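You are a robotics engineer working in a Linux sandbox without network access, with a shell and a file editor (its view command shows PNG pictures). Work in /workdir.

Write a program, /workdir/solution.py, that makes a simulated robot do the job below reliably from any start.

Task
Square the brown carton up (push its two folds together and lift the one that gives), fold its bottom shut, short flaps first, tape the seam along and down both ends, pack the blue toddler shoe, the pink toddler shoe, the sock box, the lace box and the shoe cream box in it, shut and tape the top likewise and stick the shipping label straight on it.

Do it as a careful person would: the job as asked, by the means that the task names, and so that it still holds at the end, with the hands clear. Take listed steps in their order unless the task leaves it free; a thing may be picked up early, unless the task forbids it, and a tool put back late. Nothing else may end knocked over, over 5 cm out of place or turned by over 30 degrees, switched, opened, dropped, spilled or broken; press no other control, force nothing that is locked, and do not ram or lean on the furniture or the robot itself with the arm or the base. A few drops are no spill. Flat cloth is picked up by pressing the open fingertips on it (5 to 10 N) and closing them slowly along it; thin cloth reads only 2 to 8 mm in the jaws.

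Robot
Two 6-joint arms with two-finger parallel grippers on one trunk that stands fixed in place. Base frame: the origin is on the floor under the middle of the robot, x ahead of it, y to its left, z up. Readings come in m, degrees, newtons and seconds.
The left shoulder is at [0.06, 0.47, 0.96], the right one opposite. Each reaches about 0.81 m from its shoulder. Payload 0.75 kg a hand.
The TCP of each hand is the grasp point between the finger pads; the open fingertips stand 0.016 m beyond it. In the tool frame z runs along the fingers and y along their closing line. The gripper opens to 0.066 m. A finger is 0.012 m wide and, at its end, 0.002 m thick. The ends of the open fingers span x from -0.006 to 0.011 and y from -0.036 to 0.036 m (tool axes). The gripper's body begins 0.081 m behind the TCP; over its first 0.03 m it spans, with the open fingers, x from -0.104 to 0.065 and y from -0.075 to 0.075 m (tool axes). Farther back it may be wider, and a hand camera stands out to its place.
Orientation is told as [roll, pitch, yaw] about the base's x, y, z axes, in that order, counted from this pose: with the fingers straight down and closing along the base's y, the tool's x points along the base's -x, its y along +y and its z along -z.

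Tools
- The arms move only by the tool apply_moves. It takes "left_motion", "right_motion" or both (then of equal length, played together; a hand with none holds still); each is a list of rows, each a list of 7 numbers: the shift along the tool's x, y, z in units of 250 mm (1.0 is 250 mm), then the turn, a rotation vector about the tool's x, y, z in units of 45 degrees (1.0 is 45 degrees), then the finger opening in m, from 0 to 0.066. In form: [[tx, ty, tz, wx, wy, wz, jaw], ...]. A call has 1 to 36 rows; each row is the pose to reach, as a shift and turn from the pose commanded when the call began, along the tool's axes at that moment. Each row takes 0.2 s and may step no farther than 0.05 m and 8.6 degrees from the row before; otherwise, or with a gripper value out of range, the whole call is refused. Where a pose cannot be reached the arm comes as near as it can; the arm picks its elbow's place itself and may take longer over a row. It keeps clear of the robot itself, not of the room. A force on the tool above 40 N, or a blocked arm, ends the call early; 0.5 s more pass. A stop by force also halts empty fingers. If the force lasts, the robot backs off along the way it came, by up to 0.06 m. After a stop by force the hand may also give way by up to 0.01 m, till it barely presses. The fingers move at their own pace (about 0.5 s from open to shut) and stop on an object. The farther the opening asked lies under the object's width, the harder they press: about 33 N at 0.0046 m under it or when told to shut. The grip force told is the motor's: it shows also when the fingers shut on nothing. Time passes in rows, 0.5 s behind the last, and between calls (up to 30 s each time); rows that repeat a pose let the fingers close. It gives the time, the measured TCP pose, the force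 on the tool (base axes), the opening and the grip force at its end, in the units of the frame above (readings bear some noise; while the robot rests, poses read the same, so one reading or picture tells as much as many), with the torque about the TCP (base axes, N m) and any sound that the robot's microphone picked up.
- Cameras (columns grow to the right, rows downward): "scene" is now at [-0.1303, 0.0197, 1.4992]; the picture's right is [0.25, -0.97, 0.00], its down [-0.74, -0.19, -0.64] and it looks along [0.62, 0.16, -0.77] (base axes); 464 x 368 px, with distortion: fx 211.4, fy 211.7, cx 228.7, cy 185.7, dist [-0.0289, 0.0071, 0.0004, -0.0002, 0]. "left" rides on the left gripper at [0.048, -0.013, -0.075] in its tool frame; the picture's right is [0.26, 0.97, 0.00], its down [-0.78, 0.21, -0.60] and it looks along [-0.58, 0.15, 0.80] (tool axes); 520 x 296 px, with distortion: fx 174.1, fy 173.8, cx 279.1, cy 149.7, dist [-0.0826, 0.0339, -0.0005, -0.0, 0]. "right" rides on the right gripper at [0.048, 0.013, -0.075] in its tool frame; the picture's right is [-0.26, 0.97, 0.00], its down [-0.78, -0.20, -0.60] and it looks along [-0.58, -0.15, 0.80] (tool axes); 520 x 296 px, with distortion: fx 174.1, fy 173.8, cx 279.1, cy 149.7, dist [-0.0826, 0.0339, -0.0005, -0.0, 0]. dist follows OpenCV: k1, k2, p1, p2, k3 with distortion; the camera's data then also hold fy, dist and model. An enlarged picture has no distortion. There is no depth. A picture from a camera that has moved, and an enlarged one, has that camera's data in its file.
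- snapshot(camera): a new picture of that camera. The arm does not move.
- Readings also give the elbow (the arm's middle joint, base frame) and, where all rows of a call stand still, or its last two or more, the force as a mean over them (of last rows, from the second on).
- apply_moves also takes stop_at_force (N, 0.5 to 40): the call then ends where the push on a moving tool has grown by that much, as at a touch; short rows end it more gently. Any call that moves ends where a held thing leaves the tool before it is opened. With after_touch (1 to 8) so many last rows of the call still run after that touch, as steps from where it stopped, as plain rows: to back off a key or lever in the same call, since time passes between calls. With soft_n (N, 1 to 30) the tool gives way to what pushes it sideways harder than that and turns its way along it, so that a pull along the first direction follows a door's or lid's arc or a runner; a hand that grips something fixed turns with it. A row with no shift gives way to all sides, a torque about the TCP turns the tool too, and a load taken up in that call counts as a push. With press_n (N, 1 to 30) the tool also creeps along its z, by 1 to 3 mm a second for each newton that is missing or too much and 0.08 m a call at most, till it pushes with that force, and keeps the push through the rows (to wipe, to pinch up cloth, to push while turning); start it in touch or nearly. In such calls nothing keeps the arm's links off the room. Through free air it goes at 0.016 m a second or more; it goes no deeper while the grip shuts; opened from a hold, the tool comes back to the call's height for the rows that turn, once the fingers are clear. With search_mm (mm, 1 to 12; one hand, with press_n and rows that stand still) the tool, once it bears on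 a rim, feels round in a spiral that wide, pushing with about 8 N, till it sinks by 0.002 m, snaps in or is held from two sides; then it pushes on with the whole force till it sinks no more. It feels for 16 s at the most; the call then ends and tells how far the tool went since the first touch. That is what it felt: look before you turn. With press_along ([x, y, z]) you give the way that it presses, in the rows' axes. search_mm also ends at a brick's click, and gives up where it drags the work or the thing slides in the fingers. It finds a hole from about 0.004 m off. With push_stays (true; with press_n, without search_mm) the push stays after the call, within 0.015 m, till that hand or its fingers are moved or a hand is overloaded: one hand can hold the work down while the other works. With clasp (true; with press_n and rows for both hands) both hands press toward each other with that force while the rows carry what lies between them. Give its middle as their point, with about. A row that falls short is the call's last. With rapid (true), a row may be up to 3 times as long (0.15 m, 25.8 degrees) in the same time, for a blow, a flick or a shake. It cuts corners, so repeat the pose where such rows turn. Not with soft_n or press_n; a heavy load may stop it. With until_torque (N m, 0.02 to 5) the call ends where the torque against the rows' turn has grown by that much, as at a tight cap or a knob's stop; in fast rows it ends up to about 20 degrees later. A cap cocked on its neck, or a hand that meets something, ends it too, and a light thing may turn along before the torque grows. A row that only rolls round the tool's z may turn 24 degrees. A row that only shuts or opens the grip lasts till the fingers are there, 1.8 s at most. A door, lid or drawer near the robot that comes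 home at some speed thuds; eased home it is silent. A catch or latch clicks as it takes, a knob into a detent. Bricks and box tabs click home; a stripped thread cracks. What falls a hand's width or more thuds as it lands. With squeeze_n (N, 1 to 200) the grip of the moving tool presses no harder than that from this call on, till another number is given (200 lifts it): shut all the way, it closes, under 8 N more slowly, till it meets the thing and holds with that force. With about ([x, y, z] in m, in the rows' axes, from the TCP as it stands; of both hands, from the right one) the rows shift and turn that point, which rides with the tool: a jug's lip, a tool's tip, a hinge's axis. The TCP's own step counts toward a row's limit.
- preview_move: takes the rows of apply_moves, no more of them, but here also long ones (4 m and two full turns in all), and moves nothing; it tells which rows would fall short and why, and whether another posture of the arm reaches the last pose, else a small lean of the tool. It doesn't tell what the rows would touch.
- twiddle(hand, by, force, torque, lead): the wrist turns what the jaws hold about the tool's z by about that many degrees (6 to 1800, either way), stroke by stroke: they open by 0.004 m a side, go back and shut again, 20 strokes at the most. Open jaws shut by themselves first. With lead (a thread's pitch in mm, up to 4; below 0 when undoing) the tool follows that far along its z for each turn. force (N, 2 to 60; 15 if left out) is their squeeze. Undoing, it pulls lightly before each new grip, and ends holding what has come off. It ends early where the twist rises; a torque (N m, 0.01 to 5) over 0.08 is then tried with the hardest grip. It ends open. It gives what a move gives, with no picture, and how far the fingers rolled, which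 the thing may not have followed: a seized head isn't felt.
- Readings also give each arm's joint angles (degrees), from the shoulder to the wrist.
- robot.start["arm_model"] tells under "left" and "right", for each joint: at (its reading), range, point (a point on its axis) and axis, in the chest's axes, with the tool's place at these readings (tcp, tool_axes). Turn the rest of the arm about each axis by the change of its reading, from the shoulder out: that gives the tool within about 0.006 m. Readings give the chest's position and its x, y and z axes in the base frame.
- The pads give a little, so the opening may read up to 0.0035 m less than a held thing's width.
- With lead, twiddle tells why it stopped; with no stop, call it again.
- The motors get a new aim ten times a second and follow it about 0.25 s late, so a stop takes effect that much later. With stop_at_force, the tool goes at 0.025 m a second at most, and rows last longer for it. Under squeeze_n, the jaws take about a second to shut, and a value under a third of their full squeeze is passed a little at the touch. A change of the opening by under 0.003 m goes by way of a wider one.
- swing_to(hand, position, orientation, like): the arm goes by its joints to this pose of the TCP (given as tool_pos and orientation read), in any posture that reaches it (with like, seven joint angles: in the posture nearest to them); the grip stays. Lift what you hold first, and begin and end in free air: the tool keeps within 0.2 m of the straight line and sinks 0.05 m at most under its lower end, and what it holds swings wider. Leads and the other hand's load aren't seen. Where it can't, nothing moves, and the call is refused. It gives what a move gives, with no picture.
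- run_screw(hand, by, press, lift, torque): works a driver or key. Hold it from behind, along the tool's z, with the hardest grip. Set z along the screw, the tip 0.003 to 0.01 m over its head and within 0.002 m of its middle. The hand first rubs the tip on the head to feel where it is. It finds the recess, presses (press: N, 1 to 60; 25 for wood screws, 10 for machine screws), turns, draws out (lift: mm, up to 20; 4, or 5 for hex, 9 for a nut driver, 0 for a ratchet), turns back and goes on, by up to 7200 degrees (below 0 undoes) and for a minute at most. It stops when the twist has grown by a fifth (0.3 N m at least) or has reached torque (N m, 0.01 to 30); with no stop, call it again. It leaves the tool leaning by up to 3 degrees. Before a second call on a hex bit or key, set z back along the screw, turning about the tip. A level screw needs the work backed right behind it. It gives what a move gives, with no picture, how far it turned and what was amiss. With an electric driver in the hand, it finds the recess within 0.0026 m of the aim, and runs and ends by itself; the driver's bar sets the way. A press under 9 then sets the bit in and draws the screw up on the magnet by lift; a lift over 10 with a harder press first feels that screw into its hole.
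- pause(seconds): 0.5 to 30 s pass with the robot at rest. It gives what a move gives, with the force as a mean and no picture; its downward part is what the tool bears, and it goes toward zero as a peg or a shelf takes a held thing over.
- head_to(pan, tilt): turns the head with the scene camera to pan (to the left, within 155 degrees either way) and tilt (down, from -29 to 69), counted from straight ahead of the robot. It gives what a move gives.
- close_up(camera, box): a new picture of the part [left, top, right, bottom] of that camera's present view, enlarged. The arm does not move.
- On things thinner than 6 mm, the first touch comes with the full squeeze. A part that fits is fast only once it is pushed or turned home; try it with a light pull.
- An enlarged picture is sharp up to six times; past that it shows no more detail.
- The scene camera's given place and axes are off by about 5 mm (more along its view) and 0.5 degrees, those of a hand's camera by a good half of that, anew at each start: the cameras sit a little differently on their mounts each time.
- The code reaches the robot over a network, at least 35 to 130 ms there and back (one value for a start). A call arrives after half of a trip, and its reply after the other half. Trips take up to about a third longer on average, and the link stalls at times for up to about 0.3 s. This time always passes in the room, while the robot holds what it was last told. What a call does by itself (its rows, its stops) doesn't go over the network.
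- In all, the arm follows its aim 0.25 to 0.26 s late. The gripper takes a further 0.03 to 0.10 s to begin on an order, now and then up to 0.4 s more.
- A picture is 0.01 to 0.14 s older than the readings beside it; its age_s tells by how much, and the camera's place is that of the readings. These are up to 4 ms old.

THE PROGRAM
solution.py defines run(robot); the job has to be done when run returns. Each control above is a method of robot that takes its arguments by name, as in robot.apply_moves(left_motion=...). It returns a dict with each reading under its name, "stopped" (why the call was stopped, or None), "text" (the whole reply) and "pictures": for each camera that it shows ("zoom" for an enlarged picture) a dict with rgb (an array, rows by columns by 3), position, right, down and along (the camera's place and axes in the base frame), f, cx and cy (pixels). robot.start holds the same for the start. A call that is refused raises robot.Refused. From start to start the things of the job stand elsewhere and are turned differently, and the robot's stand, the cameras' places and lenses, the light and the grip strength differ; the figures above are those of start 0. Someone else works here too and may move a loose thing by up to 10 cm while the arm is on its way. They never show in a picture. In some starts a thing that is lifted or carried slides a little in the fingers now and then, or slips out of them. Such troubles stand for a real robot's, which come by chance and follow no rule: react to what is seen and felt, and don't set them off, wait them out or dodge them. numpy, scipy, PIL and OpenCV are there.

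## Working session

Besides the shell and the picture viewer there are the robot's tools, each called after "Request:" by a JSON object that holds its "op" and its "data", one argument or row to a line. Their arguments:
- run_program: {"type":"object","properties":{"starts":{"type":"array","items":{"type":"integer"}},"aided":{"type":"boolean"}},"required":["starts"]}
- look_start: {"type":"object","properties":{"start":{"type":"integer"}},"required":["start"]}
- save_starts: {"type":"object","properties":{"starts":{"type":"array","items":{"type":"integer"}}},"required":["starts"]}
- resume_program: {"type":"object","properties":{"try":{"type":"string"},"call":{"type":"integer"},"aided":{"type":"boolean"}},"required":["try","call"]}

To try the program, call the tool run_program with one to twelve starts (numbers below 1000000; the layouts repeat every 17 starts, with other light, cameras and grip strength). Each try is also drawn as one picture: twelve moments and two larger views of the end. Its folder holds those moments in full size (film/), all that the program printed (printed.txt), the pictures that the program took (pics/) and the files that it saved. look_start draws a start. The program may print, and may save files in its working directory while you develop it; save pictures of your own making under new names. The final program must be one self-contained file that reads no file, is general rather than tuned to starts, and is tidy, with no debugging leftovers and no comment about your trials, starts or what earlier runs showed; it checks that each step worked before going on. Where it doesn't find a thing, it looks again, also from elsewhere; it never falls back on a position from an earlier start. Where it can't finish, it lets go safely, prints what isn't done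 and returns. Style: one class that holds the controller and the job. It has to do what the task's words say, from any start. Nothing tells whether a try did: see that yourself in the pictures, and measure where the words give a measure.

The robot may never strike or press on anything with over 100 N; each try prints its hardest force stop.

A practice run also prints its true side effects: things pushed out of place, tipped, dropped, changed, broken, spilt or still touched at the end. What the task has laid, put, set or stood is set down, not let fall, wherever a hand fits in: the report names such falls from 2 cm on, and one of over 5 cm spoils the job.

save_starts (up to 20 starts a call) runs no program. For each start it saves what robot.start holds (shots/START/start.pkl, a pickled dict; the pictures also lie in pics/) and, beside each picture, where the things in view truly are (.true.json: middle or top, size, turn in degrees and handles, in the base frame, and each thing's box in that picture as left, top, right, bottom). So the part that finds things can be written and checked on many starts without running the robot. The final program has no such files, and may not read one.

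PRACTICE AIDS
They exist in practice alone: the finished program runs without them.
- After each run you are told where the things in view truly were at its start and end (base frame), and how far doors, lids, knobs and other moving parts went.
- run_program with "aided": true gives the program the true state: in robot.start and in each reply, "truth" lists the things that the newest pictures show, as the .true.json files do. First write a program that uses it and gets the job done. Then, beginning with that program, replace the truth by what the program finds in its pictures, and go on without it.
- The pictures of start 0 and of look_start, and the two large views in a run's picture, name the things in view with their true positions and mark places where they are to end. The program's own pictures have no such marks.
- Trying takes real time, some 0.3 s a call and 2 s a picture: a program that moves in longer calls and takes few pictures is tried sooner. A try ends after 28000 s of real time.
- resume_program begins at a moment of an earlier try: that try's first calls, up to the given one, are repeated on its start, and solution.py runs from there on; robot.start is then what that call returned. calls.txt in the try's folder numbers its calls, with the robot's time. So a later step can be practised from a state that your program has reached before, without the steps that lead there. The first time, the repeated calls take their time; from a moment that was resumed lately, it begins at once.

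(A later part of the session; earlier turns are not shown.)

```bash
cd /workdir && ls && wc -l base.py dev.py && sed -n 1,420p base.py
```

```text
__pycache__
an1.py
an2.py
an3.py
an4.py
base.py
base_ctx9.py
base_old.py
build.py
d.sh
dev.py
dryall.py
ed.py
exp25.py
exp26.py
exp29.py
exp32.py
exp33.py
exp34.py
exp38.py
exp49.py
exp51.py
exp52.py
exp54.py
exp55.py
exp57.py
exp58.py
exp65.py
exp72.py
final.py
gf.py
gp.py
k1.py
k2.py
k3.py
k4.py
lay.py
lg
lib.py
mont.py
pics
runs
shots
sj
smoke.py
sol_tape.py
solution.py
st.py
start0
t1.py
t2.py
t3.py
t4.py
t5.py
t6.py
t7.py
v1.py
v2.py
v3.py
zs.py
 1405 base.py
  317 dev.py
 1722 total
import re
from collections import namedtuple
from contextlib import suppress
from itertools import product

import cv2
import numpy as np
from scipy.optimize import least_squares, minimize
from scipy.spatial.transform import Rotation as Rot

X, Y, Z = np.eye(3)
DOWN = np.diag([-1.0, 1.0, -1.0])
HANDS = ("left", "right")
SIDE = {"left": 1, "right": -1}
LIMITS = np.array([[-175, 175], [-104, 70], [2, 178], [-175, 175], [-105, 126], [-175, 175.0]])
STIFFNESS = np.array([72, 300, 250, 70, 110, 20.0])
FRICTION = np.array([0.27, 0.52, 0.52, 0.22, 0.15, 0.38])
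SAG = np.array([0, 2.2, 1.8, 5.7, 4.8, 0])
FINGERTIP = np.array([0.0025, 0, 0.016])
TABLE = 0.74
DECK = 0.183, 0.835  # front edge and height of the robot's own deck
SHOULDER = {hand: np.array([0.06, 0.47 * g, 0.96]) for hand, g in SIDE.items()}
# Points on the open hand in tool axes: fingers, rail, hand camera, the housing opposite and the wrist.
HAND = np.array([[x, s * y, z] for s in (1, -1) for x, y, z in (
    (-6, 35, 16), (11, 35, 16), (-13, 42, -6), (15, 42, -6), (-20, 49, -28), (19, 49, -28), (-26, 56, -50), (22, 56, -50),
    (30, 75, -72), (0, 75, -72), (-30, 75, -72), (30, 25, -72), (-30, 25, -72), (60, 22, -64), (60, 22, -85),
    (-105, 22, -90), (35, 30, -150), (35, 30, -200))]) / 1000

# Where a hand is to be, how wide its jaws are, and the force with which it pushes there.
Pose = namedtuple("Pose", "p axes jaw push twist", defaults=(None, 0 * X, 0 * X))
# A thing's reference point and axes.
Place = namedtuple("Place", "p axes")
# A picture with its camera's place, axes, focal length and centre, and the kind of each pixel.
View = namedtuple("View", "rgb p axes f centre kinds", defaults=(None,))


def vec(*a):
    return np.array(a, float)


def unit(v):
    return np.asarray(v, float) / np.linalg.norm(v)


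def turn(axis, degrees):
    return cv2.Rodrigues(unit(axis) * np.radians(degrees))[0]


def angle_between(a, b):
    return np.degrees(np.arccos(np.clip(((a * b).sum() - 1) / 2, -1, 1)))


def cs(degrees):
    return np.cos(np.radians(degrees)), np.sin(np.radians(degrees))


def frame(along, closing):
    """Tool axes with the fingers along one direction, closing as nearly as can be along another."""
    z = unit(along)
    y = unit(closing - z * (closing @ z))
    return np.column_stack([np.cross(y, z), y, z])


def aimed(heading, pitch):
    """Tool axes with the fingers pointing to a heading and down by a pitch, closing level."""
    return turn(Z, heading) @ turn(Y, pitch - 90) @ DOWN


def tip(point, axes, jaw=None, push=0 * X):
    """The tool pose that puts the fingertips' middle at a point."""
    return Pose(point - 0.016 * axes[:, 2], axes, jaw, push)


def within(place, *point):
    return place.p + place.axes @ point


def forward(hand, q):
    """Tool place, tool axes and each joint's (point, axis) at these joint angles."""
    g = SIDE[hand]
    p, axes, joints = SHOULDER[hand], np.eye(3), []
    links = (0 * X, vec(0.06, 0, 0.3), 0.2 * X, 0.1 * X, 0.1 * X, 0.1 * X)
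    for a, axis, link in zip(q - vec(0, 0, 90, 0, 0, 0), (-g * Z, Y, Y, -g * X, Y, -g * X), links):
        joints.append((p, axes @ axis))
        axes = axes @ turn(axis, a)
        p = p + axes @ link
    return p, axes @ turn(Y, -90) @ DOWN, joints


def inverse(hand, p, axes):
    """The two wrist postures that reach a tool pose; none if it is too far."""
    g = SIDE[hand]
    w = p - 0.2 * axes[:, 2] - SHOULDER[hand]
    d = np.linalg.norm(w)
    if not 0.05 < d < 0.604:
        return []
    waist = np.degrees(np.arctan2(w[1], w[0]))
    upper = np.degrees(np.arccos(w[2] / d) - np.arccos((0.0036 + d * d) / (0.6119 * d)))
    fore = upper + 90 - np.degrees(np.arccos((0.1836 - d * d) / 0.18356))
    wrist = (turn(Z, waist) @ turn(Y, fore)).T @ axes @ DOWN @ turn(Y, 90)
    pitch = np.degrees(np.arccos(np.clip(wrist[0, 0], -1, 1)))
    return [vec(-g * waist, upper - 11.31, fore + 101.31 - upper,
                -g * np.degrees(np.arctan2(s * wrist[1, 0], -s * wrist[2, 0])), s * pitch,
                -g * np.degrees(np.arctan2(s * wrist[0, 1], s * wrist[0, 2]))) for s in (1, -1)]


def margin(q):
    return min((q - LIMITS[:, 0]).min(), (LIMITS[:, 1] - q).min())


def nearest(hand, p, axes, q):
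    """The posture for a tool pose that follows on from q, or None."""
    return min(inverse(hand, p, axes), key=lambda s: np.abs(s - q).sum(), default=None)


def eased(hand, pose, pivot=0.016 * Z, most=15):
    """The pose, leaned toward the shoulder about a point of the tool as far as its reach asks for."""
    shoulder, point = SHOULDER[hand], pose.p + pose.axes @ pivot
    for _ in range(2 * most):
        wrist = pose.p - 0.2 * pose.axes[:, 2]
        if np.linalg.norm(wrist - shoulder) < 0.595 and inverse(hand, pose.p, pose.axes)[0][1] < 64:
            break
        axes = turn(np.cross(wrist - point, shoulder - point), 0.5) @ pose.axes
        pose = pose._replace(p=point - axes @ pivot, axes=axes)
    return pose


def reaching(hand, pose, bend=0):
    """The least twisted posture for a pose, with the wrist bent down (1) or up (-1) if asked; or None."""
    postures = [q for q in inverse(hand, pose.p, pose.axes) if margin(q) > 3 and q[4] * bend >= 0]
    return min(postures, key=lambda q: abs(q[3]) + 0.3 * abs(q[5]), default=None)


def lowest(hand, q):
    p, axes, _ = forward(hand, q)
    return p[2] + (HAND @ axes[2]).min()


def arched(hand, start, end):
    """Nine postures from start to end, with the shoulder raised where the hand would sag."""
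    way = np.linspace(start, end, 9)
    for q, height in zip(way[1:-1], np.linspace(lowest(hand, start), lowest(hand, end), 9)[1:]):
        while lowest(hand, q) < height and q[1] > -90:
            q[1] -= 1
    return way


def rows_needed(hand, start, end):
    """How many rows an even turn of the joints from one posture to another takes."""
    pieces = 1 + int(np.abs(end - start).max() / 15)
    tools = [forward(hand, q) for q in np.linspace(start, end, pieces + 1)]
    return int(np.ceil(pieces * max(max(1, np.linalg.norm(b[0] - a[0]) / 0.032, angle_between(a[1], b[1]) / 6.1)
                                    for a, b in zip(tools, tools[1:]))))


def between(a, b, t):
    """The pose a share t of the straight way from a to b."""
    return Pose(a.p + t * (b.p - a.p), a.axes @ (Rot.from_matrix(a.axes.T @ b.axes) ** t).as_matrix(),
                a.jaw if b.jaw is None else b.jaw, a.push + t * (b.push - a.push), a.twist + t * (b.twist - a.twist))


def lag(hand, q, sense, pose):
    """How far the soft joints, rubbing in this sense, stay behind their orders under this pose's push."""
    p, axes, joints = forward(hand, q)
    lever = vec(*[np.cross(p - 0.12 * axes[:, 2] - point, axis)[2] for point, axis in joints])
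    torque = vec(*[axis @ (np.cross(p - point, pose.push) + pose.twist) for point, axis in joints])
    return sense * FRICTION - SAG * lever + np.degrees(torque / STIFFNESS)


def as_view(picture):
    axes = Rot.from_matrix(np.column_stack([picture[k] for k in ("right", "down", "along")])).as_matrix()
    return View(picture["rgb"], vec(*picture["position"]), axes, picture["f"], vec(picture["cx"], picture["cy"]))


def project(view, points):
    local = (points - view.p) @ view.axes
    return view.centre + view.f * local[..., :2] / local[..., 2:]


def at_height(view, pixels, z):
    """Where the rays through these pixels reach a height."""
    rays = np.insert((pixels - view.centre) / view.f, 2, 1, axis=-1) @ view.axes.T
    return view.p + rays * (z - view.p[2]) / rays[..., 2:]


def remounted(view, error):
    """The view of a camera that sits off by this shift (mm) and turn (degrees)."""
    return view._replace(p=view.p + view.axes @ error[:3] / 1000,
                         axes=view.axes @ Rot.from_rotvec(error[3:], degrees=True).as_matrix())


def opened(mask, size):
    """A mask without the parts that are thinner than size."""
    return cv2.morphologyEx(mask.astype(np.uint8), cv2.MORPH_OPEN, np.ones((size, size))) > 0


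def blobs(mask):
    """The pixels of each connected part of a mask, the largest first."""
    count, labels = cv2.connectedComponents(mask.astype(np.uint8))
    order = 1 + np.argsort(-np.bincount(labels.ravel(), minlength=count)[1:])
    return [np.argwhere(labels == i)[:, ::-1] for i in order[:12]]


# Kinds of pixel: ranges of hue, saturation and brightness against the bench. Later ones go first.
KINDS = {
    "hidden": (0, 0, 0, 0, 0, 0), "other": (0, 360, 0, 1, 0, 2), "bench": (0, 360, 0, 0.2, 0.55, 2), "white": (0, 360, 0, 0.2, 1.12, 2),
    "dark": (0, 360, 0, 1, 0, 0.55), "violet": (200, 360, 0.15, 1, 0.25, 2), "blue": (185, 215, 0.15, 0.6, 0.85, 2),
    "pink": (335, 380, 0.15, 0.5, 0.8, 2), "brown": (22, 46, 0.16, 1, 0.2, 2), "tape": (24, 42, 0.54, 1, 0.2, 2),
    "red": (350, 371, 0.48, 1, 0.3, 2), "orange": (11, 25, 0.5, 1, 0.4, 2), "yellow": (44, 68, 0.3, 1, 0.5, 2),
    "green": (110, 157, 0.3, 1, 0.25, 2)}
# A convex piece of a thing: the kinds of pixel that speak for it, those that say nothing, and its weight.
Part = namedtuple("Part", "corners fitting neutral weight", defaults=("dark", 1))


def kinds(rgb, bench):
    ceiling = min(1.15, 253 / bench.max())
    relative = cv2.GaussianBlur(np.minimum(rgb / bench, ceiling).astype(np.float32), None, 0.6)
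    hue, saturation, value = cv2.split(cv2.cvtColor(relative, cv2.COLOR_RGB2HSV))
    value = np.maximum(value, (rgb / bench).mean(axis=2))
    found = np.zeros(hue.shape, np.uint8)
    for i, (h0, h1, s0, s1, v0, v1) in enumerate(KINDS.values()):
        found[((hue - h0) % 360 <= h1 - h0) & (saturation >= s0) & (saturation <= s1) & (value >= v0) & (value <= v1)] = i
    return found


def uncovered(view, joints):
    """The pixels of a scene view that the robot's deck, forearms and the bodies of its hands leave free."""
    free = (at_height(view, np.indices(view.rgb.shape[1::-1]).T, DECK[1])[..., 0] > DECK[0]).astype(np.uint8, order="C")
    for hand, q in joints.items():
        p, axes, pivots = forward(hand, q)
        pieces = [p + block(*spans) @ axes.T for spans in (
            ([-0.035, 0.03], [-0.075, 0.075], [-0.092, -0.072]), ([-0.105, 0], [-0.022, 0.022], [-0.135, -0.09]),
            ([-0.035, 0.035], [-0.03, 0.03], [-0.22, -0.07]))]
        pieces.append(np.vstack([pivots[i][0] + block(*[[-0.025, 0.025]] * 3) for i in (2, 4)]))
        for piece in pieces:
            cv2.fillConvexPoly(free, cv2.convexHull(project(view, piece).clip(-3e4, 3e4).astype(np.int32)), 0)
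    return free > 0


def sorted_out(view, bench, shown):
    """The view with the kinds of its shown pixels, judged against the bench as this very picture shows it."""
    pale = view.rgb[among("bench white")[kinds(view.rgb, bench)] & shown]
    own = np.median(pale, axis=0) if len(pale) > 20000 else bench
    return view._replace(kinds=shown * kinds(view.rgb, own * np.sqrt(bench.sum() / own.sum())))


def among(names):
    return np.array([kind in names for kind in KINDS])


def block(xs, ys, zs):
    return np.array(list(product(xs, ys, zs)), float)


def drum(x, y, rx, ry, zs):
    return np.array([(x + rx * c, y + ry * s, z) for c, s in map(cs, range(0, 360, 20)) for z in zs])


def tally(view, parts, place):
    """For each part, drawn over the ones before it, how many pixels of each kind it covers."""
    outlines = [project(view, place.p + part.corners @ place.axes.T) for part in parts]
    every, size = np.vstack(outlines), view.kinds.shape[::-1]
    low = np.clip(every.min(axis=0), 0, np.subtract(size, 1)).astype(int)
    high = np.clip(every.max(axis=0) + 2, low + 1, size).astype(int)
    seen = view.kinds[low[1]:high[1], low[0]:high[0]]
    drawn = np.zeros(seen.shape, np.uint8)
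    for i, outline in enumerate(outlines):
        cv2.fillConvexPoly(drawn, cv2.convexHull((16 * (outline - low)).clip(-1e5, 1e5).astype(np.int32)), i + 1, shift=4)
    return cv2.calcHist([drawn, seen.copy()], [0, 1], None, [len(parts), len(KINDS)], [1, len(parts) + 1, 0, len(KINDS)])


def worth(parts):
    return np.array([p.weight * (2.0 * among(p.fitting) + (among(p.neutral + " hidden") & ~among(p.fitting)) - 1) for p in parts])


def fit(view, model, guesses, doubt=0):
    """The numbers for which model(numbers), parts and their place, fits best; a step of 1 is a small change."""
    values = worth(model(guesses[0])[0])

    def score(x):
        return (tally(view, *model(x)) * values).sum() - np.sum(doubt * x * x)

    def climb(x):
        for step in (8, 3):
            x = minimize(lambda x: -score(x), x, method="Nelder-Mead", options=dict(
                initial_simplex=x + step * np.eye(len(x) + 1, len(x)), xatol=0.2, fatol=50, maxfev=120 * len(x))).x
        return x

    return max(map(climb, sorted(guesses, key=score)[-4:]), key=score)


def likeness(view, parts, place):
    """Of the weighted pixels that the parts cover, the shares that speak for them and against them."""
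    counts, values = tally(view, parts, place), worth(parts)
    whole = 1 + counts.sum(axis=1) @ [part.weight for part in parts]
    return (counts * values.clip(0)).sum() / whole, (counts * (-values).clip(0)).sum() / whole


def nudged(place, x):
    """A place shifted on the bench by x[0], x[1] millimetres and turned by x[2] half degrees."""
    return Place(place.p + vec(x[0], x[1], 0) / 1000, turn(Z, x[2] / 2) @ place.axes)


def shoe(colour):
    sole = np.vstack([drum(-0.05, 0, 0.029, 0.02, [0]), drum(0.026, 0, 0.048, 0.029, [0.002])])
    welt, collar = sole * (0.95, 0.85, 1) + 0.023 * Z, drum(-0.046, 0, 0.028, 0.015, [0.076, 0.079])
    vamp = np.vstack([drum(-0.016, 0, 0.002, 0.007, [0.073]), drum(0.047, 0, 0.02, 0.012, [0.037])])
    return Thing(colour, [
        Part(np.vstack([drum(0, 0, 0.105, 0.05, [0]), drum(-0.04, 0, 0.055, 0.035, [0.09])]), "bench white", "brown", 0.5),
        Part(sole, "dark violet red", "brown"),
        Part(np.vstack([sole + 0.008 * Z, sole + 0.023 * Z]), "white bench", "blue", 0.5),
        Part(np.vstack([welt, vamp]), "dark violet", "white blue"),
        Part(np.vstack([welt[:18], collar]), "dark violet", "white blue pink"),
        Part(collar, colour, "white bench violet", 5),
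        Part(drum(-0.046, 0, 0.019, 0.008, [0.079]), "white", "bench " + colour, 1.5)],
        [block([-0.08, 0.08], [-0.03, 0.03], [0, 0.04]), block([-0.08, 0.025], [-0.02, 0.02], [0, 0.083])])


def packet(colour, length, width, height):
    body = block([-length / 2, length / 2], [-width / 2, width / 2], [0, height])
    return Thing(colour, [Part(body, colour, "dark brown tape red other white"),
                          Part(body[1::2] * (0.8, 0.8, 1), colour, " ".join(KINDS))], [body])


def carton(legs, rack, flaps):
    """A carton racked off square by some degrees, its upper flaps folded by these angles, its lower ones open or shut."""
    across, along = turn(Z, rack) @ X * (0.085 + 0.0035 * cs(rack)[0]), (0.1255 + 0.003 * cs(rack)[0]) * Y
    corners = [along - across, along + across, across - along, -across - along]
    pieces = [[corner - depth * Z for corner in corners for depth in (0.001, 0.196 if legs else 0.114)]]
    for a, b, angle, hinge in zip(corners, corners[1:] + corners[:1], flaps, (-0.005, -0.001) * 2):
        flap = turn(a - b, -angle) @ Z * 0.084
        pieces.append([end + hinge * Z + out for end in (a, b) for out in (0, flap)])
    return [Part(np.array(piece), "brown tape", "dark violet orange other yellow") for piece in pieces]


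def lying(fold, rack):
    """The place of a carton that lies on a long wall, bottom to the robot, from that of its left fold."""
    c, s = cs(rack)
    return Place(within(fold, -0.0573, 0.085 * s - 0.127, 0.002 + 0.0865 * c), fold.axes @ turn(Y, -90))


def gap(points, place, body):
    """How far the nearest of some points keeps off a block that stands at a place."""
    local = (points - place.p) @ place.axes
    return np.maximum(body[0] - local, local - body[-1]).max(axis=1).min()


def footprint(place, body, rim=0):
    spans = [np.linspace(body[0, i] - rim, body[-1, i] + rim, 9) for i in (0, 1)]
    return place.p + block(*spans, [0]) @ place.axes.T


# What to look for: a telling colour, the parts, the blocks that it fills, the height of its place, the width of a
# close-up, the area where it can be and how far it can be turned. A good's x runs along its length.
Thing = namedtuple("Thing", "colour parts bodies height field area turned",
                   defaults=((), TABLE, 0.3, ((0.15, -0.75), (0.68, 0.3)), 180))
GOODS = {"blue shoe": shoe("blue"), "pink shoe": shoe("pink"), "sock box": packet("orange", 0.08, 0.048, 0.032),
         "lace box": packet("yellow", 0.07, 0.04, 0.024), "shoe cream box": packet("green", 0.06, 0.042, 0.034)}
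FLAT = [Part(block([-0.139, 0.139], [-0.422, 0], [0.004, 0.011]), "brown", "dark violet other yellow")]
LABEL = [Part(block([-0.057, 0.057], [-0.038, 0.038], [0]), "white", "bench", 3)]
FEEDER = [Part(block([-0.05, 0.1], [-0.08, 0.08], [-0.075, 0]), "bench white", "brown", 0.5),
          Part(block([-0.033, 0.085], [-0.06, 0.06], [-0.075, 0]), "dark violet", "")] + LABEL
GUN = [Part(np.vstack([drum(0.141, -0.05, 0.012, 0.012, [-0.024, 0.024]), block([0.082], [0.036], [-0.024, 0.024])]),
            "tape", "dark brown violet bench", 0),
       Part(drum(0.035, 0.011, 0.054, 0.054, [-0.024, 0.024]), "tape", "dark brown red orange violet"),
       Part(drum(0.035, 0.011, 0.037, 0.037, [0.026]), "red", "dark orange violet"),
       Part(block([-0.153, -0.033], [-0.03, -0.006], [-0.016, 0.016]), "red", "dark orange pink violet")]
THINGS = {**GOODS,
          "flat carton": Thing("brown", FLAT, field=0.7, area=((0.2, -0.2), (0.65, 0.55)), turned=60),
          "tape gun": Thing("red", GUN, height=0.769, field=0.45, area=((0.15, 0.2), (0.75, 0.85))),
          "label": Thing("white", FEEDER, height=0.815, area=((0.45, 0.1), (0.9, 0.6)), turned=70)}
# Where the carton stands while its bottom is taped, while it is packed, while its top is taped and at the end.
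UPENDED = Place(vec(0.35, 0.085, 0.938), turn(Z, -44))
PACKING = Place(vec(0.355, 0.02, 0.855), turn(Z, -31))
CLOSING = Place(vec(0.352, 0.105, 0.855), turn(Z, -25))
LABELLING = Place(vec(0.365, -0.01, 0.855), turn(Z, -25))
# The tape gun's axes run to its nose, toward its roll and out of the side that lies up.
GUN_GRIP = vec(-0.05, -0.018, -0.012)
GUN_ROLLER = vec(0.141, -0.05, 0)
GUN_SLANT = turn(Y, -41) @ turn(Z, 180) @ DOWN
GUN_WEIGHT = 3.5 * Z
GUN_READY = 0.2, 0.05, 10, (0, 0), -0.08, 0, 2  # beside the carton, as gun_at takes it


def intrusion(name, place, rooms):
    """How far a good at a place reaches into any of some blocks at their places."""
    points = np.vstack([footprint(place, body) + body[-1, 2] * Z for body in GOODS[name].bodies])
    return -min(gap(points, *room) for room in rooms)


def bench_colour(view):
    u, v = project(view, block(np.arange(0.3, 0.6, 0.01), np.arange(-0.25, 0.55, 0.01), [TABLE])).astype(int).T
    colours = view.rgb[v, u] + 1.0
    return np.median(colours[colours[:, 2] >= np.percentile(colours[:, 2], 60)], axis=0)


def follow(view, parts, place):
    """The place near a known one where the parts fit best."""
    return nudged(place, fit(view, lambda x: (parts, nudged(place, x)), [np.zeros(3)]))


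def search(view, thing, area):
    """The best place for a thing, tried about the pixels of its colour within an area of the bench; or None."""
    mark = [part for part in thing.parts if part.fitting == thing.colour][0].corners.mean(axis=0)
    points = at_height(view, np.argwhere(among(thing.colour)[view.kinds])[:, ::-1], thing.height + mark[2])
    points = points[((points[:, :2] > area[0]) & (points[:, :2] < area[1])).all(axis=1)]
    if len(points) < 8:
        return None
    chance, origin = np.random.default_rng(0), Place(thing.height * Z, np.eye(3))
    guesses = [np.r_[1000 * (point - turn(Z, yaw) @ mark)[:2] + chance.normal(0, 10, 2), 2 * yaw]
               for point, yaw in zip(chance.choice(points, 2500), thing.turned * chance.uniform(-1, 1, 2500))]
    return nudged(origin, fit(view, lambda x: (thing.parts, nudged(origin, x)), guesses))


def convincing(view, parts, place, least=0.08):
    agreeing, against = likeness(view, parts, place)
    return agreeing > least and against < 0.6 * agreeing


def redness(view, box, points):
```

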